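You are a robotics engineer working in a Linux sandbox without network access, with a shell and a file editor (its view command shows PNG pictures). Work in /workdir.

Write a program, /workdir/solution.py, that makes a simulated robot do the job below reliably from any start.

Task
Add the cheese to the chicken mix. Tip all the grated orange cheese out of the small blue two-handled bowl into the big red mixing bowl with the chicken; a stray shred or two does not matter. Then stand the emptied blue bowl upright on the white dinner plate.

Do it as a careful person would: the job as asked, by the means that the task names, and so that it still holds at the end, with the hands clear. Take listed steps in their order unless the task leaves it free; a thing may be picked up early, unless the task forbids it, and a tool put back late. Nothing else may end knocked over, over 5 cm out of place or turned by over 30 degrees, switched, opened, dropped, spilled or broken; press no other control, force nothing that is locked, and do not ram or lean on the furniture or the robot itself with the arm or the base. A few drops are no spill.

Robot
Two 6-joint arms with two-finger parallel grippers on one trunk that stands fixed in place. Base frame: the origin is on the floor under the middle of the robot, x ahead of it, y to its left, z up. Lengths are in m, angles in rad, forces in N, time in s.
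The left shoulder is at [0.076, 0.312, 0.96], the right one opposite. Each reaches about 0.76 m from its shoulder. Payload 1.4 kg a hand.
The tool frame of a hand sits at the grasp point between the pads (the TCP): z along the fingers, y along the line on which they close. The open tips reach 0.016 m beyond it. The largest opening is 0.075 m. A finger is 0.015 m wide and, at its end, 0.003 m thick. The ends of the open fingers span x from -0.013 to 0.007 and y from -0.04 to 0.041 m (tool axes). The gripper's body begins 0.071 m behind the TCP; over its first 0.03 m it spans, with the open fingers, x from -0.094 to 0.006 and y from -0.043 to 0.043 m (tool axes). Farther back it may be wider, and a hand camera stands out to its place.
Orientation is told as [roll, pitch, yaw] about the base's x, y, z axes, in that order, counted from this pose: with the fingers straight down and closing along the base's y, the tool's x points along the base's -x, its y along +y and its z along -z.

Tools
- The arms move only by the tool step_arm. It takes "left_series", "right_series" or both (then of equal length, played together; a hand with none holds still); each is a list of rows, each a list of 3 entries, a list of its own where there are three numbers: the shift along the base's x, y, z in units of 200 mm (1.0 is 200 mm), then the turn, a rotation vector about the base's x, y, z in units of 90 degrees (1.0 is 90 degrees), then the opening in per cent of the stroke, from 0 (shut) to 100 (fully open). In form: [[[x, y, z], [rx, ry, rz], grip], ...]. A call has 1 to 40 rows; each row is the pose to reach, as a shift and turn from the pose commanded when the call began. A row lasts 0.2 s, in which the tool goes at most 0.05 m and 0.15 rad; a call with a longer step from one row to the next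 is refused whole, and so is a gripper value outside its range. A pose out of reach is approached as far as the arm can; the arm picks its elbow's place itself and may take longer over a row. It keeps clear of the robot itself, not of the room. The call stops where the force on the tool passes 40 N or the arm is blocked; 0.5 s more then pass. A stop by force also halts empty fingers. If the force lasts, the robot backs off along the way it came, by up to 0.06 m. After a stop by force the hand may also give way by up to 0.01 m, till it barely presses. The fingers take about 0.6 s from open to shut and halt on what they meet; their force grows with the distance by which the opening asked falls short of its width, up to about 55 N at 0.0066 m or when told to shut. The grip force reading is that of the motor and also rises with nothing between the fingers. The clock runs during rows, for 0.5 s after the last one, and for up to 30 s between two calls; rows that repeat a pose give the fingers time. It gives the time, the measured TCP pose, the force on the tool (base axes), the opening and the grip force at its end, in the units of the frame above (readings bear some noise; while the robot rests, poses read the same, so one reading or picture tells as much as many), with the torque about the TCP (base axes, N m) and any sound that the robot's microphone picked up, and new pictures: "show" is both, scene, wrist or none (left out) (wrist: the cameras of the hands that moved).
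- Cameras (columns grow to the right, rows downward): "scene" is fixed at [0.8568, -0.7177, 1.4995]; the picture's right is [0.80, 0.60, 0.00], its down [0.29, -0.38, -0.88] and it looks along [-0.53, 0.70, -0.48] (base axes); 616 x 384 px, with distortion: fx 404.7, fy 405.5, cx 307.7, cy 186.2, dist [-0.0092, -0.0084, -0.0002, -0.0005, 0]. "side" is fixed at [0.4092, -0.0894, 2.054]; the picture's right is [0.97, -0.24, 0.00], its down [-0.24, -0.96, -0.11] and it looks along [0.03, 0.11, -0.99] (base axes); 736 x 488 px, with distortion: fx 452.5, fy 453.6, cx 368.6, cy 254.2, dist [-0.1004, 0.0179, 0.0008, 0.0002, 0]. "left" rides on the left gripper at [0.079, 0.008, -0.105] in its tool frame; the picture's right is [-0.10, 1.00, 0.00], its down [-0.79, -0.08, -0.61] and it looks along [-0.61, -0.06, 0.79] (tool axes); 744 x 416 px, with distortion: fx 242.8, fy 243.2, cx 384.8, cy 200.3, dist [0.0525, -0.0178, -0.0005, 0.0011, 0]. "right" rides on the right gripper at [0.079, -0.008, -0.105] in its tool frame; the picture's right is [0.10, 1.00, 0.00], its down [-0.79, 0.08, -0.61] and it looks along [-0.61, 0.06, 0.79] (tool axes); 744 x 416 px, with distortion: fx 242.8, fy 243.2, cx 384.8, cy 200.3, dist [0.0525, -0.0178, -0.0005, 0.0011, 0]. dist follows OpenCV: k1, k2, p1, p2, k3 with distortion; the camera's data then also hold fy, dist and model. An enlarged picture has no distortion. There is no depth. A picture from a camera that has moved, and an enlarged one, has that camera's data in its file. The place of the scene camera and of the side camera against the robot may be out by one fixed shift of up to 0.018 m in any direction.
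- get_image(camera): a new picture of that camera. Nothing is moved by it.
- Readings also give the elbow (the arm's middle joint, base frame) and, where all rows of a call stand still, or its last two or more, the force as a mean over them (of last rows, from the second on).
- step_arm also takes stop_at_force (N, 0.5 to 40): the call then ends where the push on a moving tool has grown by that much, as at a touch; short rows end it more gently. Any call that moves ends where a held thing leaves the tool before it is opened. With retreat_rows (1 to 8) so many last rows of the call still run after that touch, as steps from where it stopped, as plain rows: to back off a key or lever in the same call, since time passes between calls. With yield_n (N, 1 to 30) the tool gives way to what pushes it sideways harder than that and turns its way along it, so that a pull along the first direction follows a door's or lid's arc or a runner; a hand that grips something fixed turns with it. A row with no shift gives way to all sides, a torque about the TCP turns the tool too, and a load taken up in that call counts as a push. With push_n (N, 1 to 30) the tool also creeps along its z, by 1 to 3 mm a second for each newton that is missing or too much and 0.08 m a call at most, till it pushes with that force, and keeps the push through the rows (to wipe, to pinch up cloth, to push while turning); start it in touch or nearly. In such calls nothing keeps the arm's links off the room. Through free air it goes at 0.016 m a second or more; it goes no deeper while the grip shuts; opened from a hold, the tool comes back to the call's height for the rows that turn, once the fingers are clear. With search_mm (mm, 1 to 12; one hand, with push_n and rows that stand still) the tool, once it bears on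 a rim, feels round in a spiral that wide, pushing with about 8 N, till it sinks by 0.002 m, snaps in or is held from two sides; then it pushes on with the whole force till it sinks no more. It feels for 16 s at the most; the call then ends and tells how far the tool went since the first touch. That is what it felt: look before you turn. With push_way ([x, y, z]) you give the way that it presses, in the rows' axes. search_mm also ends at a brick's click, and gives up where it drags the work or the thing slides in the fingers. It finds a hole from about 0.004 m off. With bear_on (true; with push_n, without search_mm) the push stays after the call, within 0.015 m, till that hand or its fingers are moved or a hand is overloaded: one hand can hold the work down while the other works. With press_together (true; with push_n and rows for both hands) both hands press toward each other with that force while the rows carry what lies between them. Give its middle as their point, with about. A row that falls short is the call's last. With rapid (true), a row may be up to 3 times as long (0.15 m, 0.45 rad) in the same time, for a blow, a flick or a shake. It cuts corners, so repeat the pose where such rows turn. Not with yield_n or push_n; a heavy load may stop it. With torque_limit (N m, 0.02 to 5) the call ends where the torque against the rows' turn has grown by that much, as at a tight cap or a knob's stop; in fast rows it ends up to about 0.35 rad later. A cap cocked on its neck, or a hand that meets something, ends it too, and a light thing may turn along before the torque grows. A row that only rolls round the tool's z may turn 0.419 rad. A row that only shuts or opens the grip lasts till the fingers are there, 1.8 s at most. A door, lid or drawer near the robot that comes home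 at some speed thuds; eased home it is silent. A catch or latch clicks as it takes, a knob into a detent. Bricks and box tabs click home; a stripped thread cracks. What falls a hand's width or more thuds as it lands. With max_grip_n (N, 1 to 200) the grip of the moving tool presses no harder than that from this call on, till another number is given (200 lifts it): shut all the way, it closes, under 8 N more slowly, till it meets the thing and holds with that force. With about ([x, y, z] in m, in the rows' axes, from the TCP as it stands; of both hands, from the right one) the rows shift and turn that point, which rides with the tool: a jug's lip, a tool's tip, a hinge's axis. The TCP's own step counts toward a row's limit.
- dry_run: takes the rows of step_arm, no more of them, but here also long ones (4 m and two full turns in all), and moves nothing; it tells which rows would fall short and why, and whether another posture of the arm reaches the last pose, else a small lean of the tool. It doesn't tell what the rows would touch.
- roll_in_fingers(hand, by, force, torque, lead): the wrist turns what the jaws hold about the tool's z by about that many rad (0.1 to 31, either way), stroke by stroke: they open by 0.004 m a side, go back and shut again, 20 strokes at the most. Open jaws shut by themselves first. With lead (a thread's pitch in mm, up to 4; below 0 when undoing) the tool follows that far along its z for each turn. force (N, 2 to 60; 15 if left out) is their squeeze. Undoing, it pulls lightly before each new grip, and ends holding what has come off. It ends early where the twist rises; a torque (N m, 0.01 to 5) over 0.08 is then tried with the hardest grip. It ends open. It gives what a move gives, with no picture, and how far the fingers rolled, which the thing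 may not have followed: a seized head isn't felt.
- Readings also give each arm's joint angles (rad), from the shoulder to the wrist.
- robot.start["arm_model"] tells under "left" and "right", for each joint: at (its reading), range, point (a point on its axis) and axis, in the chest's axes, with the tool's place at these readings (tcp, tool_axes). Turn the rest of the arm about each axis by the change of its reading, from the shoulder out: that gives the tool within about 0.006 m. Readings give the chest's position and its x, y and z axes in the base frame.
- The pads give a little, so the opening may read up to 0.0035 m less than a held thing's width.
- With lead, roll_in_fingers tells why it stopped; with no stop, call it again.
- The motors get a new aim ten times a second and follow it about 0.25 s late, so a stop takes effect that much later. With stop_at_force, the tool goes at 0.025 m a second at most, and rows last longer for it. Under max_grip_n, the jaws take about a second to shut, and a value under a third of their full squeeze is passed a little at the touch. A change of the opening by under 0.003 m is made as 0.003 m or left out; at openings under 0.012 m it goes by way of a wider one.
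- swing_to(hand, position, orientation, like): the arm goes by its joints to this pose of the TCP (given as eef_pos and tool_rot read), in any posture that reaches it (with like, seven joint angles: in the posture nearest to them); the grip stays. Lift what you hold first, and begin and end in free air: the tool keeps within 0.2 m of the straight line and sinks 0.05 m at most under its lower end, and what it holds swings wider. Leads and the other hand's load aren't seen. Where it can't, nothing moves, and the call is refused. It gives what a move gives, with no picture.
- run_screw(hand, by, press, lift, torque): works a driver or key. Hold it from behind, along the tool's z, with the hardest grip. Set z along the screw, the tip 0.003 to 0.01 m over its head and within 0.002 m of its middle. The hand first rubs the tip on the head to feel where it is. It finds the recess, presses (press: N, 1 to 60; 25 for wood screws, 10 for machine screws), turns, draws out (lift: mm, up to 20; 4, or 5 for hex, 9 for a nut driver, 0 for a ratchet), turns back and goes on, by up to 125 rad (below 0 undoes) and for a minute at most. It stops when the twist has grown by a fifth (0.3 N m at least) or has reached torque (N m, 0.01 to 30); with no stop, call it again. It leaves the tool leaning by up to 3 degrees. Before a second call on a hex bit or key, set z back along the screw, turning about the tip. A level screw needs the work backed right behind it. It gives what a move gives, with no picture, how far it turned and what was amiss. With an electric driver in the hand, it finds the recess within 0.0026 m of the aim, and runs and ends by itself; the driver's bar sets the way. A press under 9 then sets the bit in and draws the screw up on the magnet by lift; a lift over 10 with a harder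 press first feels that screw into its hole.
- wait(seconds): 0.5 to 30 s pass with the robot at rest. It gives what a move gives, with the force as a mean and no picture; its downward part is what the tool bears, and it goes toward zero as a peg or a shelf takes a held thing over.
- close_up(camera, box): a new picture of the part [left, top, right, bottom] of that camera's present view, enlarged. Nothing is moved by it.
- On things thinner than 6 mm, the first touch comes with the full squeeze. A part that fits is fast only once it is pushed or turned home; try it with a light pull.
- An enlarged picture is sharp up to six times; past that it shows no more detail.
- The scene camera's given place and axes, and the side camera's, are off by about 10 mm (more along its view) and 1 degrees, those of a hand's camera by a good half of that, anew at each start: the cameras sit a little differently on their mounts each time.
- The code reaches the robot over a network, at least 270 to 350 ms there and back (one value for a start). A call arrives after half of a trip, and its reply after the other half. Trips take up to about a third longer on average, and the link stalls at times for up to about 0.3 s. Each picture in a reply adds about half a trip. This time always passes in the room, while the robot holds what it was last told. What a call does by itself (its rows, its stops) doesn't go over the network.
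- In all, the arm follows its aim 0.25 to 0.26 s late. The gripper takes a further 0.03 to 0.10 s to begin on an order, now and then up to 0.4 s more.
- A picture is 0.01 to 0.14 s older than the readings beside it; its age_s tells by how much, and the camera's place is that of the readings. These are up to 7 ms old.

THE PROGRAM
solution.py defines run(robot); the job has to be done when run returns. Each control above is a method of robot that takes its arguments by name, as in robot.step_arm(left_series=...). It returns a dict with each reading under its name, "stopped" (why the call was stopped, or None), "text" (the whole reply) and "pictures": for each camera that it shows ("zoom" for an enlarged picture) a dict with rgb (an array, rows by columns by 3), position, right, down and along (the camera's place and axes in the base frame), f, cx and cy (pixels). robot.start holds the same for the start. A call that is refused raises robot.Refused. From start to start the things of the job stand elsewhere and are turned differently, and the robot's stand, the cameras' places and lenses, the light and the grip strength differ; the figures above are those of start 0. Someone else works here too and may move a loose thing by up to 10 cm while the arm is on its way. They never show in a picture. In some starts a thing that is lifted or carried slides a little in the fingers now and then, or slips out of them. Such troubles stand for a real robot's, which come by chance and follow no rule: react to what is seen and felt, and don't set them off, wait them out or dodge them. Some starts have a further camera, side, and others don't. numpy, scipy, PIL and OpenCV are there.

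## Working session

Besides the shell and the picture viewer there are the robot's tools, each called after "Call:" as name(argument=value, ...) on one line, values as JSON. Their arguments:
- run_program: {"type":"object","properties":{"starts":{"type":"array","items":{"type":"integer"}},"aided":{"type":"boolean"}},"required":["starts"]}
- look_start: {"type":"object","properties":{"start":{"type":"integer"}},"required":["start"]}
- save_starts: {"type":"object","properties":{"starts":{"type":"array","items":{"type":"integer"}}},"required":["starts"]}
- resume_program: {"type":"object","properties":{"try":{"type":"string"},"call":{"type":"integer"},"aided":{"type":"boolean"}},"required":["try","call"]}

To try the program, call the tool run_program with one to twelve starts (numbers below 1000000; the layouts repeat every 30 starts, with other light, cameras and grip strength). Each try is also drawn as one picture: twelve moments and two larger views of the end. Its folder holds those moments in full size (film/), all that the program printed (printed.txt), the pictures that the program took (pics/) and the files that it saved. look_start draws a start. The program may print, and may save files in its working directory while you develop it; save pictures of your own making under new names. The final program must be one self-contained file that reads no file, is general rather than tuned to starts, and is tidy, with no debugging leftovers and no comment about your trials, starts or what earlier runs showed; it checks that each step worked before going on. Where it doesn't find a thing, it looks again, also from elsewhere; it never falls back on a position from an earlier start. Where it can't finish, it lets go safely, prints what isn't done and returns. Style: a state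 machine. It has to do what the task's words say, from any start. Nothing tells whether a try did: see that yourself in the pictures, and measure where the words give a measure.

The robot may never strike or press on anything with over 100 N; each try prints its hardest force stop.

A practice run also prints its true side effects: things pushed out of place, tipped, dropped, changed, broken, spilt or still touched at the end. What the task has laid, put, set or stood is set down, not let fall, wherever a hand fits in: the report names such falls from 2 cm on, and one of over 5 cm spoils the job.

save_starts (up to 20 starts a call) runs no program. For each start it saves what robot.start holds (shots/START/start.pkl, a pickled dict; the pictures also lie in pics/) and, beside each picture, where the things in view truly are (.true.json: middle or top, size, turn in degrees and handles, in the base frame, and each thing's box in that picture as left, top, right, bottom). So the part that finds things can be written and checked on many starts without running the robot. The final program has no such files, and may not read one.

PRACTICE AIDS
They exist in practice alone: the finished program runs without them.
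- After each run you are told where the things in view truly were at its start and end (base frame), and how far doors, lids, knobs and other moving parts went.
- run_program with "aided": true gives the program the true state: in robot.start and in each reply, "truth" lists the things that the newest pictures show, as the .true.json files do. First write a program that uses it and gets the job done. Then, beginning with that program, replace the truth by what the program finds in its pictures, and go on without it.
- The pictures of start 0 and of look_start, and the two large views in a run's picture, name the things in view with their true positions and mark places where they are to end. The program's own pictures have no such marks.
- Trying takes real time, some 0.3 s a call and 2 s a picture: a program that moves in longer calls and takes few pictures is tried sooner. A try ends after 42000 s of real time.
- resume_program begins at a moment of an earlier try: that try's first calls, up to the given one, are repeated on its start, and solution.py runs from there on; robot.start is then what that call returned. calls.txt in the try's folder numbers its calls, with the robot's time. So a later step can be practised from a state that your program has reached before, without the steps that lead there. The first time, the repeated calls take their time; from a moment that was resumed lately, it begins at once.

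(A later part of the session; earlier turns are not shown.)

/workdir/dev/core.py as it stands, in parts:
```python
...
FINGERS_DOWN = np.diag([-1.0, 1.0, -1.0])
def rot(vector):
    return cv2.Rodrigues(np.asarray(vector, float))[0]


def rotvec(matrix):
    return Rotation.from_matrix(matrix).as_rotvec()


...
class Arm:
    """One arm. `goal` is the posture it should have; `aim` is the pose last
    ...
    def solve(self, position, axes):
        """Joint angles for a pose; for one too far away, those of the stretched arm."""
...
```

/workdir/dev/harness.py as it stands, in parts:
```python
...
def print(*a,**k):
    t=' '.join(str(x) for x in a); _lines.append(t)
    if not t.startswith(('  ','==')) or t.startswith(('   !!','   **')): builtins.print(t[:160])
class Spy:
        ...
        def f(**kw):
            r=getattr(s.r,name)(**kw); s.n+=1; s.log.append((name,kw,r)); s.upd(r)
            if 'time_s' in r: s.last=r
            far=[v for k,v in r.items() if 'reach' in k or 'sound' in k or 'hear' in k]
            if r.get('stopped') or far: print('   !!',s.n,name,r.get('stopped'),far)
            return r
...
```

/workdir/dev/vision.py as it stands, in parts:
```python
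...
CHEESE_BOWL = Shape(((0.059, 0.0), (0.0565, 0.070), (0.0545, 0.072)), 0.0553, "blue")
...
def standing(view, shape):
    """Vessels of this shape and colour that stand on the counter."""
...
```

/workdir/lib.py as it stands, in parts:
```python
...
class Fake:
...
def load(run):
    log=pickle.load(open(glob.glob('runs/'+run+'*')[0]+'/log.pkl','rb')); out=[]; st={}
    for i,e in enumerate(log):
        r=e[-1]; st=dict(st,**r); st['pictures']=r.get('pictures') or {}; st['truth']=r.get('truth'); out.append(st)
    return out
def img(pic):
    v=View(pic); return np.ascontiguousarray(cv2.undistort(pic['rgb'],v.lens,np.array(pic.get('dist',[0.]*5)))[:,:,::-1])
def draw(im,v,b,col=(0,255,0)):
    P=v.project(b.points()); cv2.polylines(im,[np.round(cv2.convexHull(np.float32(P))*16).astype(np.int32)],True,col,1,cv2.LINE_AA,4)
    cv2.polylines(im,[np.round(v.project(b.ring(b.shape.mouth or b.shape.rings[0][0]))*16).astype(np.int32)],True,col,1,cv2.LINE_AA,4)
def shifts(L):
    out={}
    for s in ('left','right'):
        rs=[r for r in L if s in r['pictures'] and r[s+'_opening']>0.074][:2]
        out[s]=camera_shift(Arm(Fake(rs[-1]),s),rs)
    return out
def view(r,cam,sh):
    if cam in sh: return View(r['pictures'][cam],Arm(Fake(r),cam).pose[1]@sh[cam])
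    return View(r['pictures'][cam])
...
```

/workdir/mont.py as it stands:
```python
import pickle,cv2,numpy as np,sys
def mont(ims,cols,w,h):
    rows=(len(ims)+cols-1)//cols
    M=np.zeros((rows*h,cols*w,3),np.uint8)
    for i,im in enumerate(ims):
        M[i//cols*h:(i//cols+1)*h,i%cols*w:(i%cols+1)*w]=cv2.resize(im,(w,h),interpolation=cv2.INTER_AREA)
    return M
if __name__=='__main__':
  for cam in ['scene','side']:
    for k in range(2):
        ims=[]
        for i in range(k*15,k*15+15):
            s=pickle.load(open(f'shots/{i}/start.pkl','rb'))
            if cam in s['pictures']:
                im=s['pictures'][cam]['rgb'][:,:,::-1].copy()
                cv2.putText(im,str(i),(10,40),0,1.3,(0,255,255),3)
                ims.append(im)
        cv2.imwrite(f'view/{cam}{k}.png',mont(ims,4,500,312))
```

Call:
run_program(starts=[1,2,3,6,7,9,10,11,13,16,19,21], aided=true)

```text
start 1: the program ran to its end; ended at 175 s after 73 calls; force stops 0; side effects: none; picture: runs/019_start1/film.png
truly, at the start (base frame, m): cheese bowl middle [0.502, -0.35, 0.946], turned 67.0 degrees; mixing bowl middle [0.62, -0.08, 0.966], turned -90.0 degrees; dinner plate middle [0.552, 0.291, 0.922], turned 83.0 degrees; top worktop unit drawer middle [0.658, 0.32, 0.78], slid to 0.0 (shut 0.0, open 0.475); right pan cupboard door middle [0.459, -0.553, 0.511], turned to 0.0 degrees (shut 0.0, open 108.0); second worktop unit drawer middle [0.658, 0.32, 0.636], slid to 0.0 (shut 0.0, open 0.475)
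truly, at the end (base frame, m): cheese bowl middle [0.557, 0.284, 0.952], turned -116.0 degrees; mixing bowl middle [0.62, -0.08, 0.966], turned -90.0 degrees; dinner plate middle [0.552, 0.291, 0.922], turned 83.0 degrees
truly, parts that move: top worktop unit drawer slides from 0 (shut) to 475 (open) mm: 0 at the start, 0 to 0 on the way, 0 at the end; right pan cupboard door turns from 0 (shut) to 108 (open) degrees: 0 at the start, 0 to 0 on the way, 0 at the end; second worktop unit drawer slides from 0 (shut) to 475 (open) mm: 0 at the start, 0 to 0 on the way, 0 at the end
states prepare find pick pour inspect hand_over withdraw seek_plate place check

start 2: the program ran to its end; ended at 180 s after 75 calls; force stops 0; side effects: none; picture: runs/019_start2/film.png
truly, at the start (base frame, m): cheese bowl middle [0.538, -0.37, 0.946], turned 34.0 degrees; mixing bowl middle [0.67, -0.08, 0.966], turned -90.0 degrees; dinner plate middle [0.586, 0.235, 0.922], turned 177.0 degrees; top worktop unit drawer middle [0.708, 0.32, 0.78], slid to 0.0 (shut 0.0, open 0.475); right pan cupboard door middle [0.509, -0.553, 0.511], turned to 0.0 degrees (shut 0.0, open 108.0)
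truly, at the end (base frame, m): cheese bowl middle [0.585, 0.23, 0.952], turned -134.0 degrees; mixing bowl middle [0.67, -0.08, 0.966], turned -90.0 degrees; dinner plate middle [0.586, 0.235, 0.922], turned 177.0 degrees
truly, parts that move: top worktop unit drawer slides from 0 (shut) to 475 (open) mm: 0 at the start, 0 to 0 on the way, 0 at the end; right pan cupboard door turns from 0 (shut) to 108 (open) degrees: 0 at the start, 0 to 0 on the way, 0 at the end; second worktop unit drawer slides from 0 (shut) to 475 (open) mm: 0 at the start, 0 to 0 on the way, 0 at the end
states prepare find pick pour inspect hand_over withdraw seek_plate place check

start 3: the program ran to its end; ended at 258 s after 115 calls; force stops 0; side effects: none; picture: runs/019_start3/film.png
truly, at the start (base frame, m): cheese bowl middle [0.454, -0.302, 0.946], turned 171.0 degrees; mixing bowl middle [0.57, 0.02, 0.966], turned -90.0 degrees; dinner plate middle [0.501, 0.382, 0.922], turned -179.0 degrees; wooden spoon middle [0.687, -0.295, 0.922], turned -89.0 degrees; right pan cupboard door middle [0.409, -0.453, 0.511], turned to 0.0 degrees (shut 0.0, open 108.0); spoon rest middle [0.687, -0.285, 0.917], turned -89.0 degrees; top worktop unit drawer middle [0.608, 0.42, 0.78], slid to 0.0 (shut 0.0, open 0.475)
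truly, at the end (base frame, m): cheese bowl middle [0.506, 0.38, 0.952], turned -76.0 degrees; mixing bowl middle [0.574, 0.017, 0.966], turned -96.0 degrees; dinner plate middle [0.501, 0.382, 0.922], turned -179.0 degrees
truly, parts that move: right pan cupboard door turns from 0 (shut) to 108 (open) degrees: 0 at the start, 0 to 0 on the way, 0 at the end; top worktop unit drawer slides from 0 (shut) to 475 (open) mm: 0 at the start, 0 to 0 on the way, 0 at the end; second worktop unit drawer slides from 0 (shut) to 475 (open) mm: 0 at the start, 0 to 0 on the way, 0 at the end
   !! 25 step_arm stopped in row 5 (right hand): the held thing left the tool; the commanded pose is now the measured one []
pick: stopped in row 5 (right hand): the held thing left the tool; the commanded pose is now the measured one
   !! 55 step_arm stopped in row 36 (right hand): the arm was blocked; the commanded pose is now the measured one []
pour: stopped in row 36 (right hand): the arm was blocked; the commanded pose is now the measured one
   !! 70 step_arm stopped in row 36 (right hand): the arm was blocked; the commanded pose is now the measured one []
pour: stopped in row 36 (right hand): the arm was blocked; the commanded pose is now the measured one
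states prepare find pick recover find pick pour inspect pour inspect hand_over withdraw seek_plate place check

start 6: the program ran to its end; ended at 360 s after 164 calls; force stops 0; side effects: mixing bowl was pushed out of place; picture: runs/019_start6/film.png
truly, at the start (base frame, m): cheese bowl middle [0.544, -0.261, 0.946], turned -82.0 degrees; mixing bowl middle [0.67, 0.02, 0.966], turned -90.0 degrees; dinner plate middle [0.591, 0.391, 0.922], turned -176.0 degrees; top worktop unit drawer middle [0.708, 0.42, 0.78], slid to 0.0 (shut 0.0, open 0.475)
truly, at the end (base frame, m): cheese bowl middle [0.597, 0.391, 0.952], turned 57.0 degrees; mixing bowl middle [0.621, -0.139, 0.966], turned -142.0 degrees; dinner plate middle [0.591, 0.391, 0.922], turned -176.0 degrees
truly, parts that move: top worktop unit drawer slides from 0 (shut) to 475 (open) mm: 0 at the start, 0 to 0 on the way, 0 at the end; second worktop unit drawer slides from 0 (shut) to 475 (open) mm: 0 at the start, 0 to 0 on the way, 0 at the end
   !! 23 step_arm stopped in row 9 (right hand): the held thing left the tool; the commanded pose is now the measured one []
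pick: stopped in row 9 (right hand): the held thing left the tool; the commanded pose is now the measured one
   !! 46 step_arm stopped in row 10 (right hand): the held thing left the tool; the commanded pose is now the measured one []
pick: stopped in row 10 (right hand): the held thing left the tool; the commanded pose is now the measured one
   !! 80 step_arm stopped in row 40 (right hand): the arm was blocked; the commanded pose is now the measured one []
pour: stopped in row 40 (right hand): the arm was blocked; the commanded pose is now the measured one
   ** moved 83 mixing bowl [670  20 966] [ 621 -139  966]
states prepare find pick recover find pick recover find pick pour recover set_back find pick pour inspect hand_over withdraw seek_plate place check

start 7: the program ran to its end; ended at 214 s after 92 calls; force stops 0; side effects: none; picture: runs/019_start7/film.png
truly, at the start (base frame, m): cheese bowl middle [0.577, -0.277, 0.946], turned -22.0 degrees; mixing bowl middle [0.67, 0.02, 0.966], turned -90.0 degrees; dinner plate middle [0.62, 0.32, 0.922], turned -90.0 degrees; spoon rest middle [0.787, -0.285, 0.917], turned -89.0 degrees; wooden spoon middle [0.787, -0.295, 0.922], turned -89.0 degrees; right pan cupboard door middle [0.509, -0.453, 0.511], turned to 0.0 degrees (shut 0.0, open 108.0); top worktop unit drawer middle [0.708, 0.42, 0.78], slid to 0.0 (shut 0.0, open 0.475)
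truly, at the end (base frame, m): cheese bowl middle [0.62, 0.316, 0.952], turned 105.0 degrees; mixing bowl middle [0.67, 0.02, 0.966], turned -90.0 degrees; dinner plate middle [0.62, 0.32, 0.922], turned -90.0 degrees
truly, parts that move: right pan cupboard door turns from 0 (shut) to 108 (open) degrees: 0 at the start, 0 to 0 on the way, 0 at the end; top worktop unit drawer slides from 0 (shut) to 475 (open) mm: 0 at the start, 0 to 0 on the way, 0 at the end; second worktop unit drawer slides from 0 (shut) to 475 (open) mm: 0 at the start, 0 to 0 on the way, 0 at the end
   !! 38 step_arm stopped in row 40 (right hand): the arm was blocked; the commanded pose is now the measured one []
pour: stopped in row 40 (right hand): the arm was blocked; the commanded pose is now the measured one
states prepare find pick pour recover pour inspect hand_over withdraw seek_plate place check

start 9: the program ran to its end; ended at 256 s after 117 calls; force stops 0; side effects: none; picture: runs/019_start9/film.png
truly, at the start (base frame, m): cheese bowl middle [0.519, -0.322, 0.946], turned -67.0 degrees; mixing bowl middle [0.57, 0.02, 0.966], turned -90.0 degrees; dinner plate middle [0.479, 0.384, 0.922], turned -93.0 degrees; spoon rest middle [0.687, -0.285, 0.917], turned -89.0 degrees; wooden spoon middle [0.687, -0.295, 0.922], turned -89.0 degrees; right pan cupboard door middle [0.409, -0.453, 0.511], turned to 0.0 degrees (shut 0.0, open 108.0)
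truly, at the end (base frame, m): cheese bowl middle [0.473, 0.381, 0.952], turned 95.0 degrees; mixing bowl middle [0.57, 0.02, 0.966], turned -90.0 degrees; dinner plate middle [0.479, 0.384, 0.922], turned -93.0 degrees
truly, parts that move: right pan cupboard door turns from 0 (shut) to 108 (open) degrees: 0 at the start, 0 to 0 on the way, 0 at the end; top worktop unit drawer slides from 0 (shut) to 475 (open) mm: 0 at the start, 0 to 0 on the way, 0 at the end; second worktop unit drawer slides from 0 (shut) to 475 (open) mm: 0 at the start, 0 to 0 on the way, 0 at the end
pick: the bowl is not where it was
states prepare find pick pour inspect set_back find pick recover find pick hand_over withdraw seek_plate place check

start 10: the program ran to its end; ended at 175 s after 74 calls; force stops 0; side effects: none; picture: runs/019_start10/film.png
truly, at the start (base frame, m): cheese bowl middle [0.576, -0.469, 0.946], turned 31.0 degrees; mixing bowl middle [0.612, -0.044, 0.966], turned -171.0 degrees; dinner plate middle [0.578, 0.261, 0.922], turned 1.0 degrees; top worktop unit drawer middle [0.708, 0.32, 0.78], slid to 0.0 (shut 0.0, open 0.475); right pan cupboard door middle [0.509, -0.553, 0.511], turned to 0.0 degrees (shut 0.0, open 108.0)
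truly, at the end (base frame, m): cheese bowl middle [0.579, 0.257, 0.952], turned -121.0 degrees; mixing bowl middle [0.612, -0.044, 0.966], turned -171.0 degrees; dinner plate middle [0.578, 0.261, 0.922], turned 1.0 degrees
truly, parts that move: top worktop unit drawer slides from 0 (shut) to 475 (open) mm: 0 at the start, 0 to 0 on the way, 0 at the end; right pan cupboard door turns from 0 (shut) to 108 (open) degrees: 0 at the start, 0 to 0 on the way, 0 at the end; second worktop unit drawer slides from 0 (shut) to 475 (open) mm: 0 at the start, 0 to 0 on the way, 0 at the end
states prepare find pick pour inspect hand_over withdraw seek_plate place check

start 11: the program ran to its end; ended at 183 s after 79 calls; force stops 0; side effects: none; picture: runs/019_start11/film.png
truly, at the start (base frame, m): cheese bowl middle [0.432, -0.276, 0.946], turned -163.0 degrees; mixing bowl middle [0.52, -0.03, 0.966], turned -90.0 degrees; dinner plate middle [0.448, 0.289, 0.922], turned 102.0 degrees; top worktop unit drawer middle [0.558, 0.37, 0.78], slid to 0.0 (shut 0.0, open 0.475); wooden spoon middle [0.637, -0.345, 0.922], turned -89.0 degrees; spoon rest middle [0.637, -0.335, 0.917], turned -89.0 degrees
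truly, at the end (base frame, m): cheese bowl middle [0.451, 0.288, 0.952], turned 56.0 degrees; mixing bowl middle [0.52, -0.03, 0.966], turned -90.0 degrees; dinner plate middle [0.448, 0.289, 0.922], turned 102.0 degrees; wooden spoon middle [0.637, -0.345, 0.922], turned -89.0 degrees; spoon rest middle [0.637, -0.335, 0.917], turned -89.0 degrees
truly, parts that move: top worktop unit drawer slides from 0 (shut) to 475 (open) mm: 0 at the start, 0 to 0 on the way, 0 at the end; second worktop unit drawer slides from 0 (shut) to 475 (open) mm: 0 at the start, 0 to 0 on the way, 0 at the end
   !! 34 step_arm stopped in row 36 (right hand): the arm was blocked; the commanded pose is now the measured one []
pour: stopped in row 36 (right hand): the arm was blocked; the commanded pose is now the measured one
states prepare find pick pour inspect hand_over withdraw seek_plate place check

start 13: the program ran to its end; ended at 260 s after 113 calls; force stops 0; side effects: spilled 6 ml or g; something was spilt; picture: runs/019_start13/film.png
truly, at the start (base frame, m): cheese bowl middle [0.464, -0.439, 0.946], turned 95.0 degrees; mixing bowl middle [0.57, -0.08, 0.966], turned -90.0 degrees; dinner plate middle [0.52, 0.22, 0.922], turned -90.0 degrees; top worktop unit drawer middle [0.608, 0.32, 0.78], slid to 0.0 (shut 0.0, open 0.475); right pan cupboard door middle [0.409, -0.553, 0.511], turned to 0.0 degrees (shut 0.0, open 108.0); second worktop unit drawer middle [0.608, 0.32, 0.636], slid to 0.0 (shut 0.0, open 0.475); wooden spoon middle [0.687, -0.395, 0.922], turned -89.0 degrees
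truly, at the end (base frame, m): cheese bowl middle [0.464, -0.468, 0.946], turned 83.0 degrees; mixing bowl middle [0.57, -0.08, 0.966], turned -90.0 degrees; dinner plate middle [0.52, 0.22, 0.922], turned -90.0 degrees
truly, parts that move: top worktop unit drawer slides from 0 (shut) to 475 (open) mm: 0 at the start, 0 to 0 on the way, 0 at the end; right pan cupboard door turns from 0 (shut) to 108 (open) degrees: 0 at the start, 0 to 0 on the way, 0 at the end; second worktop unit drawer slides from 0 (shut) to 475 (open) mm: 0 at the start, 0 to 0 on the way, 0 at the end
pick: the blue bowl is out of reach
pick: the blue bowl is out of reach
pick: the blue bowl is out of reach
   !! 34 step_arm stopped in row 9 (right hand): the held thing left the tool; the commanded pose is now the measured one []
pick: stopped in row 9 (right hand): the held thing left the tool; the commanded pose is now the measured one
   !! 54 step_arm stopped in row 6 (right hand): the held thing left the tool; the commanded pose is now the measured one []
pick: stopped in row 6 (right hand): the held thing left the tool; the commanded pose is now the measured one
Not done: the blue bowl was not seen empty.
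Not done: the blue bowl was not seen standing on the plate.
states prepare find pick recover find pick recover find pick recover find pick recover find pick recover find pick pour inspect pour inspect set_back give_up

start 16: the program ran to its end; ended at 199 s after 84 calls; force stops 0; side effects: none; picture: runs/019_start16/film.png
truly, at the start (base frame, m): cheese bowl middle [0.574, -0.381, 0.946], turned 176.0 degrees; mixing bowl middle [0.67, -0.08, 0.966], turned -90.0 degrees; dinner plate middle [0.574, 0.254, 0.922], turned 84.0 degrees; top worktop unit drawer middle [0.708, 0.32, 0.78], slid to 0.0 (shut 0.0, open 0.475); right pan cupboard door middle [0.509, -0.553, 0.511], turned to 0.0 degrees (shut 0.0, open 108.0)
truly, at the end (base frame, m): cheese bowl middle [0.55, 0.241, 0.952], turned 33.0 degrees; mixing bowl middle [0.67, -0.08, 0.966], turned -90.0 degrees; dinner plate middle [0.574, 0.254, 0.922], turned 84.0 degrees
truly, parts that move: top worktop unit drawer slides from 0 (shut) to 475 (open) mm: 0 at the start, 0 to 0 on the way, 0 at the end; right pan cupboard door turns from 0 (shut) to 108 (open) degrees: 0 at the start, 0 to 0 on the way, 0 at the end; second worktop unit drawer slides from 0 (shut) to 475 (open) mm: 0 at the start, 0 to 0 on the way, 0 at the end
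states prepare find pick pour inspect hand_over withdraw seek_plate place seek_plate place seek_plate place check

start 19: the program ran to its end; ended at 219 s after 100 calls; force stops 1, the hardest at 40 N; side effects: none; picture: runs/019_start19/film.png
truly, at the start (base frame, m): cheese bowl middle [0.502, -0.387, 0.946], turned 132.0 degrees; mixing bowl middle [0.474, -0.023, 0.966], turned 86.0 degrees; dinner plate middle [0.487, 0.336, 0.922], turned -12.0 degrees; right pan cupboard door middle [0.409, -0.503, 0.511], turned to 0.0 degrees (shut 0.0, open 108.0); wooden spoon middle [0.687, -0.345, 0.922], turned -89.0 degrees; ramekin middle [0.73, -0.575, 0.939], turned -90.0 degrees; spoon rest middle [0.687, -0.335, 0.917], turned -89.0 degrees
truly, at the end (base frame, m): cheese bowl middle [0.483, 0.336, 0.952], turned -73.0 degrees; mixing bowl middle [0.474, -0.023, 0.966], turned 86.0 degrees; dinner plate middle [0.487, 0.336, 0.922], turned -12.0 degrees
truly, parts that move: right pan cupboard door turns from 0 (shut) to 108 (open) degrees: 0 at the start, 0 to 0 on the way, 0 at the end
   !! 23 step_arm stopped in row 1 (right hand): the force on the tool passed its limit at 40 N (the readings are from after the stop); the commanded pose is no
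pick: stopped in row 1 (right hand): the force on the tool passed its limit at 40 N (the readings are from after the stop); the commanded pose is now the measur
states prepare find pick recover find pick pour inspect hand_over withdraw seek_plate place check

start 21: the program ran to its end; ended at 184 s after 79 calls; force stops 0; side effects: none; picture: runs/019_start21/film.png
truly, at the start (base frame, m): cheese bowl middle [0.555, -0.357, 0.946], turned 97.0 degrees; mixing bowl middle [0.67, -0.08, 0.966], turned -90.0 degrees; dinner plate middle [0.619, 0.23, 0.922], turned -89.0 degrees; top worktop unit drawer middle [0.708, 0.32, 0.78], slid to 0.0 (shut 0.0, open 0.475); right pan cupboard door middle [0.509, -0.553, 0.511], turned to 0.0 degrees (shut 0.0, open 108.0)
truly, at the end (base frame, m): cheese bowl middle [0.621, 0.23, 0.952], turned -110.0 degrees; mixing bowl middle [0.67, -0.08, 0.966], turned -90.0 degrees; dinner plate middle [0.619, 0.23, 0.922], turned -89.0 degrees
truly, parts that move: top worktop unit drawer slides from 0 (shut) to 475 (open) mm: 0 at the start, 0 to 0 on the way, 0 at the end; right pan cupboard door turns from 0 (shut) to 108 (open) degrees: 0 at the start, 0 to 0 on the way, 0 at the end; second worktop unit drawer slides from 0 (shut) to 475 (open) mm: 0 at the start, 0 to 0 on the way, 0 at the end
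states prepare find pick pour inspect hand_over withdraw seek_plate place check
```

```bash
cd /workdir; cut -c1-150 runs/019_start13/detail.txt | grep -v "sighting red\|locate red\|steepest" | sed -n '4,110p'
```

```text
== 6 find t 13
   7 sighting white at [477 211 901] ax [ 5. -2.] sup 0.84 err [-44  -9 -34]
   7 locate white at [501 200 935] ax [ 5. -2.] sup 0.84 err [-20 -19   1]
   9 sighting None
   10 sighting blue at [ 722 -692  997] ax [ 2. -3.] sup 0.63 err [ 257 -251   16]
   10 locate blue at [ 722 -690  982] ax [ 2. -3.] sup 0.63 err [ 257 -249    0]
== 10 pick t 20
pick: the blue bowl is out of reach
== 10 recover t 20
== 10 find t 20
   12 sighting None
   13 sighting blue at [ 725 -694 1004] ax [ 7. -7.] sup 0.82 err [ 257 -250   22]
   13 locate blue at [ 733 -689  982] ax [ 7. -7.] sup 0.82 err [ 265 -245    1]
== 13 pick t 25
pick: the blue bowl is out of reach
== 13 recover t 25
== 13 find t 25
   15 sighting None
   16 sighting blue at [ 715 -677 1007] ax [ 7. -7.] sup 0.80 err [ 247 -233   25]
   16 locate blue at [ 722 -672  982] ax [ 7. -7.] sup 0.80 err [ 253 -228    1]
== 16 pick t 30
pick: the blue bowl is out of reach
== 16 recover t 30
== 16 find t 30
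   18 sighting blue at [ 460 -433  956] ax [ 4. -1.] sup 0.86 err [ -6   6 -26]
   18 locate blue at [ 475 -438  982] ax [ 4. -1.] sup 0.86 err [9 2 0]
== 18 pick t 33
   18 easiest_grip (array([-13.,  45.]), 'az -18', 'handles 10', 5.0)
   20 sighting blue at [ 470 -429  965] ax [ 2. -1.] sup 0.81 err [  5  11 -17]
   20 easiest_grip (array([-12.,  45.]), 'az -17', 'handles 10', 5.0)
   24 sight_bowl r blue at [ 470 -430  972] ax [ 3. -2.] sup 0.79 err [  4  10 -10] miss [0 1 1]
   29 sight_bowl r blue at [ 471 -433  974] ax [ 4. -2.] sup 0.78 err [ 5  7 -8] miss [ 0  0 -2]
   33 inspect_hold r c [-4 53 27] depth 27 lean 46 side 1 open 8.0 W -0.6/0.0 err [ 6  4 -5] tilt 0
   !! 34 step_arm stopped in row 9 (right hand): the held thing left the tool; the commanded pose is now the measured one []
pick: stopped in row 9 (right hand): the held thing left the tool; the commanded pose is now the measured one
== 35 recover t 64
   35 let_go r W 0.3 miss [-1  0 -1]
== 38 find t 71
   40 sighting blue at [ 461 -436  957] ax [ 4. -1.] sup 0.86 err [ -7   8 -25]
   40 locate blue at [ 476 -441  982] ax [ 4. -1.] sup 0.86 err [7 3 0]
== 40 pick t 74
   40 easiest_grip (array([-14.,  45.]), 'az -19', 'handles 10', 5.0)
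   42 sighting blue at [ 474 -432  964] ax [ 2. -1.] sup 0.82 err [  6  11 -18]
   42 easiest_grip (array([-13.,  45.]), 'az -18', 'handles 10', 5.0)
   46 sight_bowl r blue at [ 471 -434  972] ax [ 3. -2.] sup 0.80 err [  3  10 -10] miss [0 0 1]
   48 sight_bowl r blue at [ 474 -435  974] ax [ 4. -2.] sup 0.77 err [ 5  9 -8] miss [-1  1  1]
   52 inspect_hold r c [-4 53 30] depth 30 lean 45 side -0 open 8.2 W -0.1/0.0 err [ 6  7 -5] tilt 0
   !! 54 step_arm stopped in row 6 (right hand): the held thing left the tool; the commanded pose is now the measured one []
pick: stopped in row 6 (right hand): the held thing left the tool; the commanded pose is now the measured one
== 55 recover t 102
   55 let_go r W -0.0 miss [0 0 0]
== 58 find t 110
   60 sighting blue at [ 461 -457  953] ax [3. 0.] sup 0.81 err [ -1   4 -29]
   60 locate blue at [ 476 -461  982] ax [3. 0.] sup 0.81 err [14  0  0]
== 60 pick t 112
   60 easiest_grip (array([-16.,  45.]), 'az -21', 'handles 5', 3.0)
   62 sighting blue at [ 468 -451  964] ax [ 2. -1.] sup 0.82 err [  6  11 -18]
   62 easiest_grip (array([-20.,  45.]), 'az -20', 'handles 5', 3.0)
   66 sight_bowl r blue at [ 466 -453  972] ax [ 3. -2.] sup 0.79 err [  4  10 -10] miss [-1  1  1]
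   68 sight_bowl r blue at [ 468 -453  974] ax [ 4. -2.] sup 0.77 err [ 6  9 -8] miss [-1  0  1]
   72 inspect_hold r c [-5 53 30] depth 30 lean 45 side -0 open 9.0 W -0.5/0.0 err [ 6  6 -5] tilt 0
== 74 carry_on t 141
   75 inspect_hold r c [-2 54 28] depth 28 lean 43 side 0 open 7.4 W 6.5/6.5 err [ 7  6 -5] tilt 2
== 75 pour t 142
   76 mixing_bowl_moved (np.True_, 'red at [ 521 -114 1022] ax [ 6. -5.] sup 0.86 err [-55 -30   1]')
   78 inspect_hold r c [-1 55 27] depth 27 lean 40 side 0 open 6.6 W 6.3/6.5 err [ 7  1 -7] tilt 7
   79 mixing_bowl_moved (np.False_, 'red at [ 521 -115 1022] ax [0. 0.] sup 0.00 err [-49 -35   0]')
   80 tilt_of 126
   80 tilt_of 126
== 82 inspect t 172
   83 inspect_hold r c [ 0 56 27] depth 27 lean 37 side 0 open 6.1 W 4.4/4.2 err [ 7 -1 -8] tilt 15
   87 cheese_in 0.0001132758473429366
== 88 carry_on t 186
   89 inspect_hold r c [ 0 55 27] depth 27 lean 37 side -0 open 5.9 W 4.9/4.2 err [ 12   2 -11] tilt 76
== 89 pour t 187
   90 mixing_bowl_moved (np.False_, 'red at [ 522 -115 1022] ax [0. 0.] sup 0.00 err [-48 -35   0]')
   92 inspect_hold r c [ 1 57 26] depth 26 lean 38 side -0 open 5.9 W 3.8/4.2 err [ 7  1 -8] tilt 4
   93 mixing_bowl_moved (np.False_, 'red at [ 522 -114 1022] ax [0. 0.] sup 0.00 err [-48 -34   0]')
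   94 tilt_of 126
   94 tilt_of 126
== 96 inspect t 219
   97 inspect_hold r c [ 4 56 15] depth 15 lean 29 side -1 open 4.3 W 5.1/4.2 err [ 6 -1 -8] tilt 20
   101 cheese_in 0.00022265399348400276
== 102 carry_on t 233
   103 inspect_hold r c [ 4 56  9] depth 9 lean 30 side 1 open 3.8 W 4.8/4.2 err [12  1 -9] tilt 78
== 103 set_back t 234
   105 inspect_hold r c [ 5 57  8] depth 8 lean 30 side 2 open 3.8 W 5.3/4.2 err [ 6 10 -5] tilt 1
   110 let_go r W 0.4 miss [ 1 -2  8]
== 113 give_up t 260
Not done: the blue bowl was not seen empty.
Not done: the blue bowl was not seen standing on the plate.
```

View /workdir/runs/019_start13/film.png

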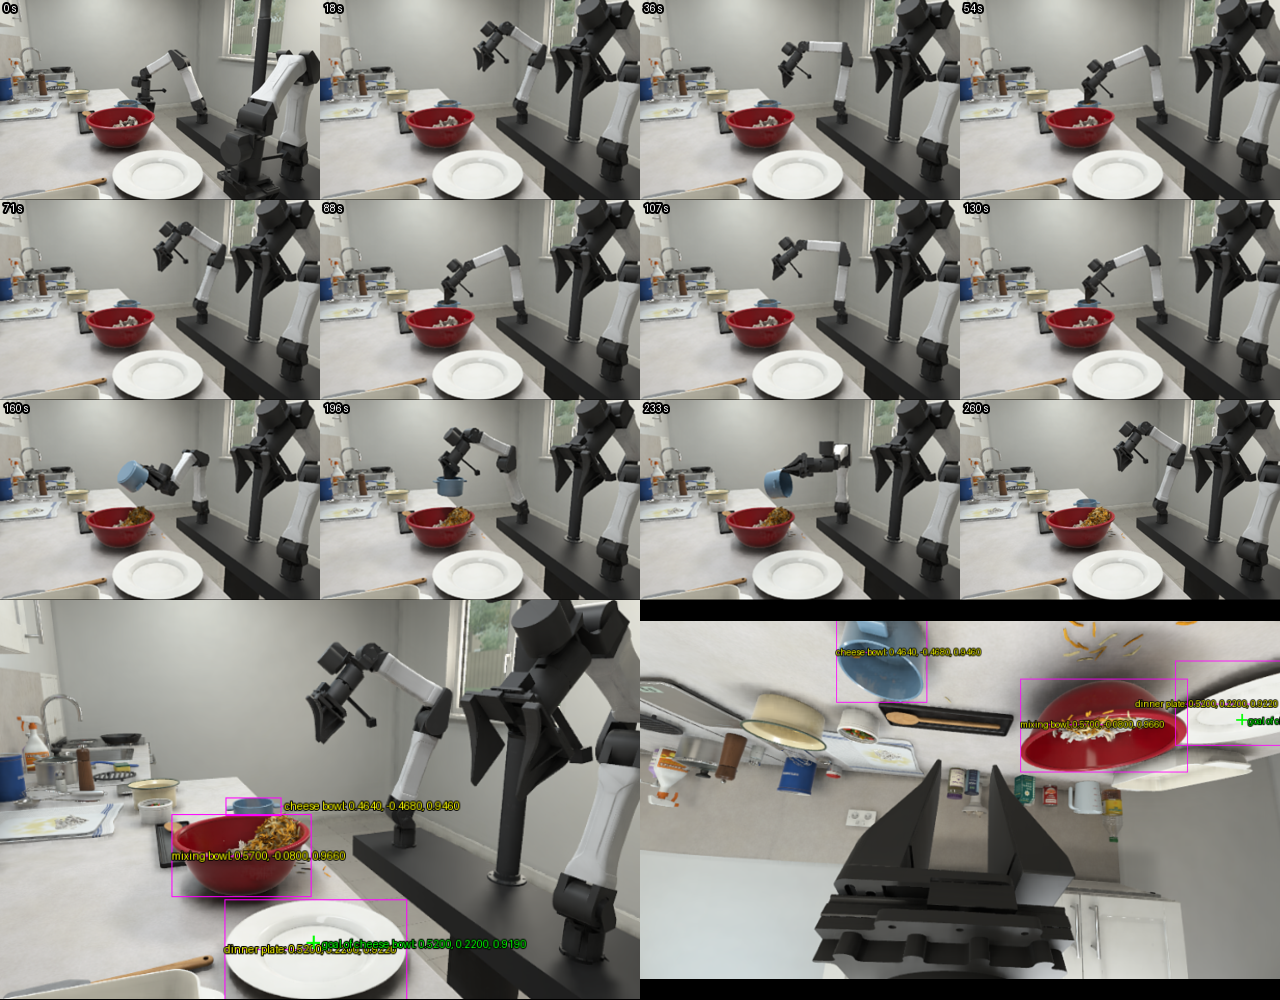

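```bash
cd /workdir; cat > t12.py <<'E'
from lib import *
exec(open('dev/task.py').read())
L=load('019_start13'); sh=shifts(L); print(sh); ims=[]
for i,c in ((9,'right'),(13,'left'),(75,'right'),(78,'right')):
    r=L[i]; a=Arm(Fake(r),c); v=view(r,c,sh); im=img(r['pictures'][c])
    if i<20:
        for b in standing(v,CHEESE_BOWL): draw(im,v,b); print(i,b.centre,b.axis,b.support)
    ims+=[im]
for i in (86,100):
    for j in (i,i-1,i+1):
        if 'zoom' in L[j]['pictures']: ims.append(img(L[j]['pictures']['zoom']))
cv2.imwrite('view/a.png',mont(ims,2,744,416))
E
python t12.py
```

```text
{'left': array([-0.0038,  0.0001, -0.0012]), 'right': array([-0.0059,  0.0034, -0.0019])}
9 [ 1.0639 -0.2541  0.9729] [0.1233 0.0173 0.9922] 0.512600913306241
9 [ 0.9964 -0.9543  0.9963] [-0.1474  0.1027  0.9837] 0.4495804323250226
9 [ 0.4553 -0.4293  1.0396] [0.0766 0.0418 0.9962] 0.41245966401873385
13 [ 0.7253 -0.6938  1.0036] [ 0.1251 -0.1215  0.9847] 0.8180598746856734
13 [ 0.8892 -0.0641  0.964 ] [ 0.0517 -0.0331  0.9981] 0.3452742806019951
```

View /workdir/view/a.png

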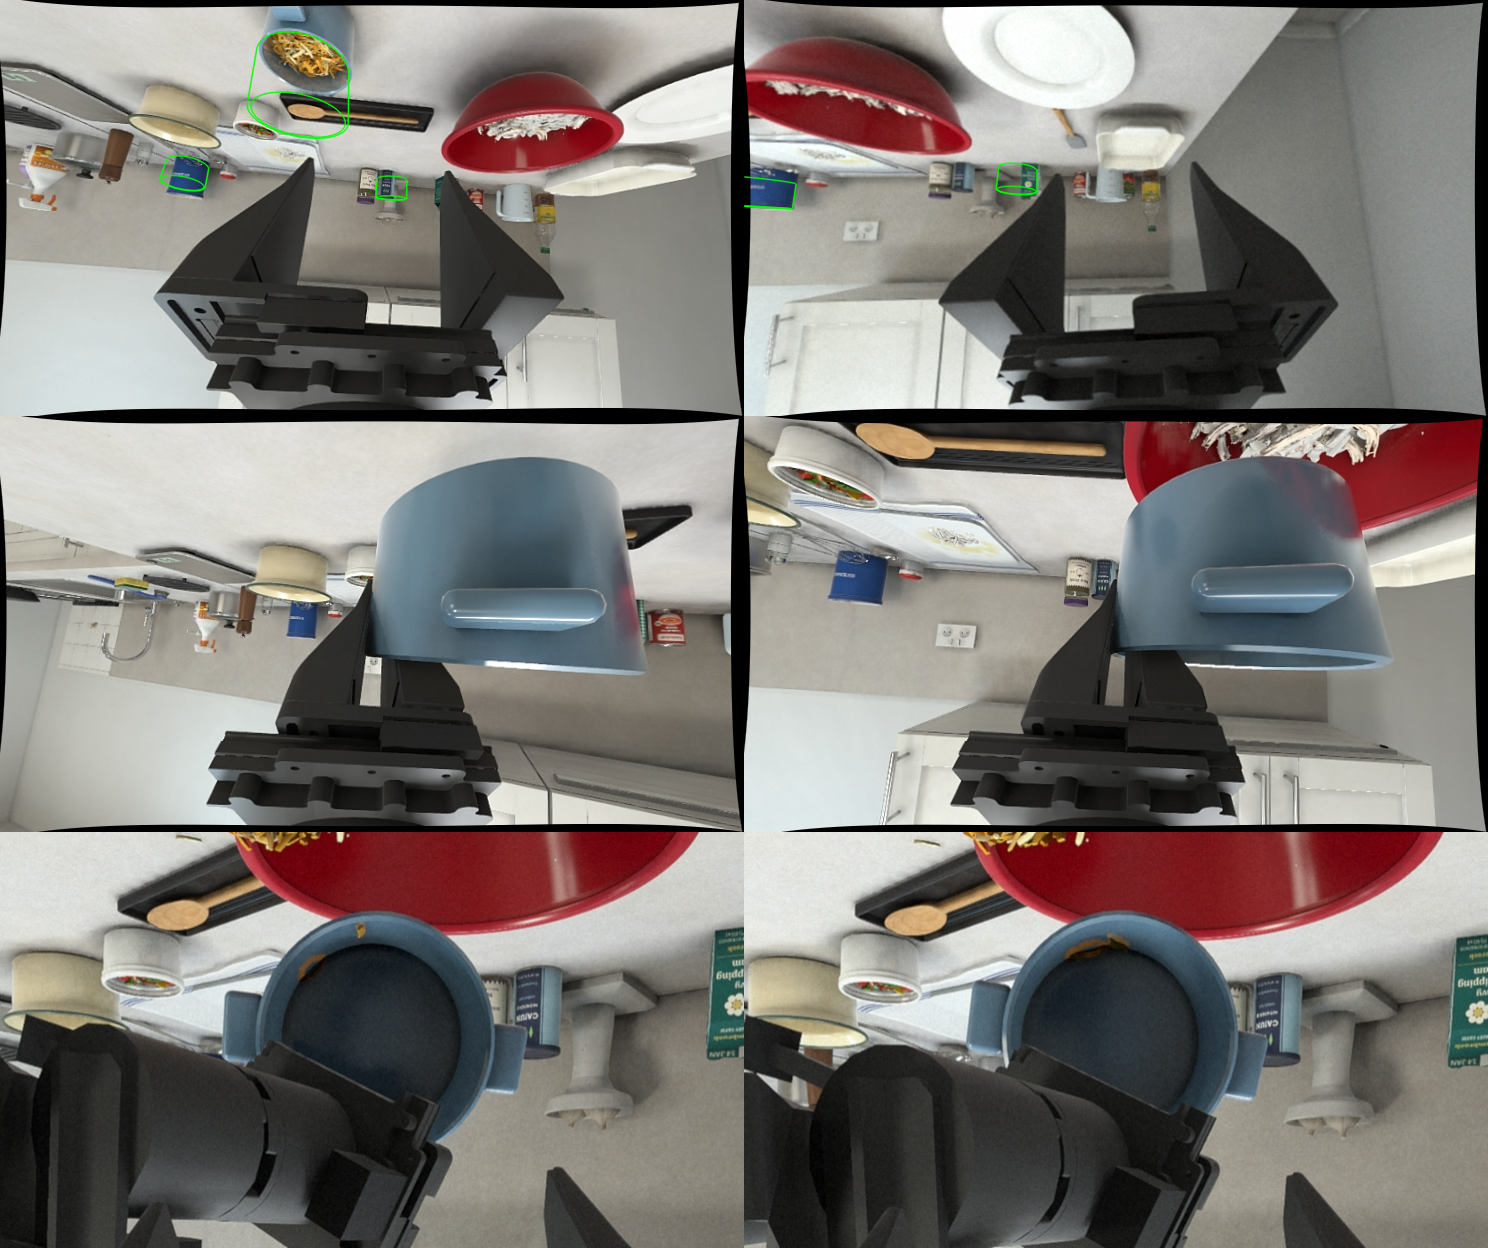

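```bash
cd /workdir; cat > gap2.py <<'E'
from lib import *
import sys
rows_=[]
for d in sorted(glob.glob('runs/01[789]*'))+sorted(glob.glob('runs/02*')):
  if len(sys.argv)>1 and not any(d.startswith('runs/'+a) for a in sys.argv[1:]): continue
  log=pickle.load(open(d+'/log.pkl','rb')); side='right'
  A=Arm(Fake(log[0][2]),side); aim=A.pose; t=0
  for i,(n,kw,r) in enumerate(log):
    if n=='swing_to' and kw['hand']==side:
        aim=(np.array(kw['position']),Rotation.from_euler('xyz',kw['orientation']).as_matrix()@FINGERS_DOWN)
    if n=='step_arm' and side+'_series' in kw:
        rows=kw[side+'_series']; f=lambda row:(aim[0]+np.array(row[0])*0.2,rot(np.array(row[1])*np.pi/2)@aim[1])
        prev=f(rows[-2]) if len(rows)>1 else aim
        aim=f(rows[-1]); A.reply=r; p,R=A.pose; g=np.linalg.norm(p-aim[0]); blocked='blocked' in (r['stopped'] or '')
        if g>0.05 or blocked: rows_.append((blocked,g,'%s %3d n%2d dt %.1f gap %s %.0f mm %.2f rad last step %.0f mm %.2f dq %s F %s'%(d[5:],i,len(rows),r['time_s']-t,np.round((p-aim[0])*1000),1000*g,np.linalg.norm(rotvec(R@aim[1].T)),1000*np.linalg.norm(aim[0]-prev[0]),np.linalg.norm(rotvec(aim[1]@prev[1].T)),np.round(A.joints-A.solve(*aim),2),np.round(r[side+'_force']))))
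        if r['stopped'] or any('out of reach' in k for k in r): aim=(p,R)
    t=r.get('time_s',t)
for b,g,s in sorted(rows_): 
    if b or g>0.058: print('B' if b else ' ',s)
E
python gap2.py
```

```text
  018_start8  30 n36 dt 8.4 gap [ 26.  10. -53.] 59 mm 0.19 rad last step 7 mm 0.06 dq [ 0.    0.04  0.02  0.1  -0.01  0.04] F [10.  3. -4.]
  017_start0  30 n27 dt 6.2 gap [ 24.  14. -52.] 59 mm 0.19 rad last step 0 mm 0.00 dq [-0.    0.05  0.02  0.1  -0.01  0.03] F [ 4.  2. -4.]
  018_start22  33 n40 dt 8.9 gap [  9.   1. -59.] 59 mm 0.17 rad last step 5 mm 0.10 dq [-0.    0.02  0.05  0.1  -0.01 -0.01] F [-8. -3. -7.]
  019_start21  33 n40 dt 9.1 gap [  9.   3. -59.] 60 mm 0.17 rad last step 5 mm 0.10 dq [-0.    0.02  0.04  0.11 -0.   -0.01] F [-18.  -6. -11.]
  019_start6  82 n 1 dt 1.1 gap [  1.   1. -60.] 60 mm 0.17 rad last step 0 mm 0.00 dq [-0.    0.03  0.03  0.1  -0.   -0.01] F [ 0.  0. -3.]
  019_start10  23 n 9 dt 3.1 gap [-22.   8. -57.] 61 mm 0.19 rad last step 0 mm 0.00 dq [ 0.    0.04  0.05  0.09  0.01 -0.02] F [ -4.   0. -10.]
  019_start7  40 n 1 dt 1.0 gap [  5.   2. -61.] 61 mm 0.17 rad last step 0 mm 0.00 dq [-0.    0.03  0.03  0.1   0.   -0.  ] F [-8. -3. -7.]
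  017_start4  82 n27 dt 6.3 gap [ 25.  14. -58.] 65 mm 0.20 rad last step 0 mm 0.00 dq [ 0.    0.05  0.02  0.1  -0.02  0.04] F [ 5.  2. -6.]
  017_start4  32 n27 dt 6.2 gap [ 26.  16. -59.] 66 mm 0.20 rad last step 0 mm 0.00 dq [ 0.    0.06  0.01  0.1  -0.02  0.03] F [ 6.  2. -5.]
  017_start0 103 n10 dt 1.1 gap [ 30.  -6. -62.] 69 mm 0.00 rad last step 0 mm 0.00 dq [-0.1  -0.19  0.55 -0.35 -0.07 -0.07] F [-2. -3. -6.]
  017_start0 106 n10 dt 1.0 gap [ 31.  -6. -62.] 69 mm 0.00 rad last step 0 mm 0.00 dq [-0.1  -0.19  0.55 -0.36 -0.07 -0.07] F [-2. -3. -9.]
  017_start0 109 n10 dt 1.0 gap [ 31.  -6. -62.] 69 mm 0.00 rad last step 0 mm 0.00 dq [-0.1  -0.19  0.56 -0.36 -0.07 -0.07] F [-1. -4. -5.]
  017_start0 115 n10 dt 1.0 gap [ 31.  -7. -62.] 69 mm 0.00 rad last step 0 mm 0.00 dq [-0.1  -0.21  0.59 -0.37 -0.07 -0.07] F [-1. -3. -7.]
  017_start0 112 n10 dt 1.1 gap [ 31.  -7. -62.] 69 mm 0.00 rad last step 0 mm 0.00 dq [-0.1  -0.2   0.58 -0.37 -0.07 -0.07] F [-2. -4. -9.]
  019_start7  46 n40 dt 8.9 gap [ 17.   5. -72.] 74 mm 0.18 rad last step 10 mm 0.10 dq [-0.    0.06  0.03  0.09 -0.   -0.01] F [14.  6. -1.]
  018_start8  31 n40 dt 8.8 gap [ 17.   4. -78.] 80 mm 0.19 rad last step 10 mm 0.10 dq [-0.    0.05  0.04  0.09  0.   -0.01] F [ 9.  2. -4.]
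B 019_start11  34 n36 dt 9.0 gap [ 32.  18. -74.] 83 mm 0.33 rad last step 7 mm 0.05 dq [ 0.    0.04  0.03  0.22 -0.    0.07] F [-0.  0. -2.]
B 019_start3  70 n36 dt 9.0 gap [ 39.  24. -84.] 96 mm 0.34 rad last step 7 mm 0.05 dq [0.   0.04 0.03 0.24 0.01 0.07] F [ 0. -0. -1.]
B 019_start3  55 n36 dt 8.8 gap [ 36.  21. -90.] 99 mm 0.36 rad last step 7 mm 0.05 dq [ 0.    0.04  0.04  0.25 -0.    0.07] F [ 1.  1. -2.]
B 017_start4  47 n27 dt 6.8 gap [ 43.  25. -88.] 101 mm 0.33 rad last step 0 mm 0.00 dq [ 0.    0.07  0.02  0.2  -0.02  0.06] F [ 1.  0. -1.]
B 019_start7  38 n40 dt 9.5 gap [  21.    6. -128.] 130 mm 0.33 rad last step 10 mm 0.10 dq [-0.    0.1   0.03  0.21 -0.   -0.01] F [ 2.  0. -1.]
B 019_start6  80 n40 dt 9.4 gap [  12.    4. -131.] 131 mm 0.35 rad last step 10 mm 0.10 dq [-0.    0.07  0.08  0.19  0.   -0.02] F [ 1.  1. -0.]
```

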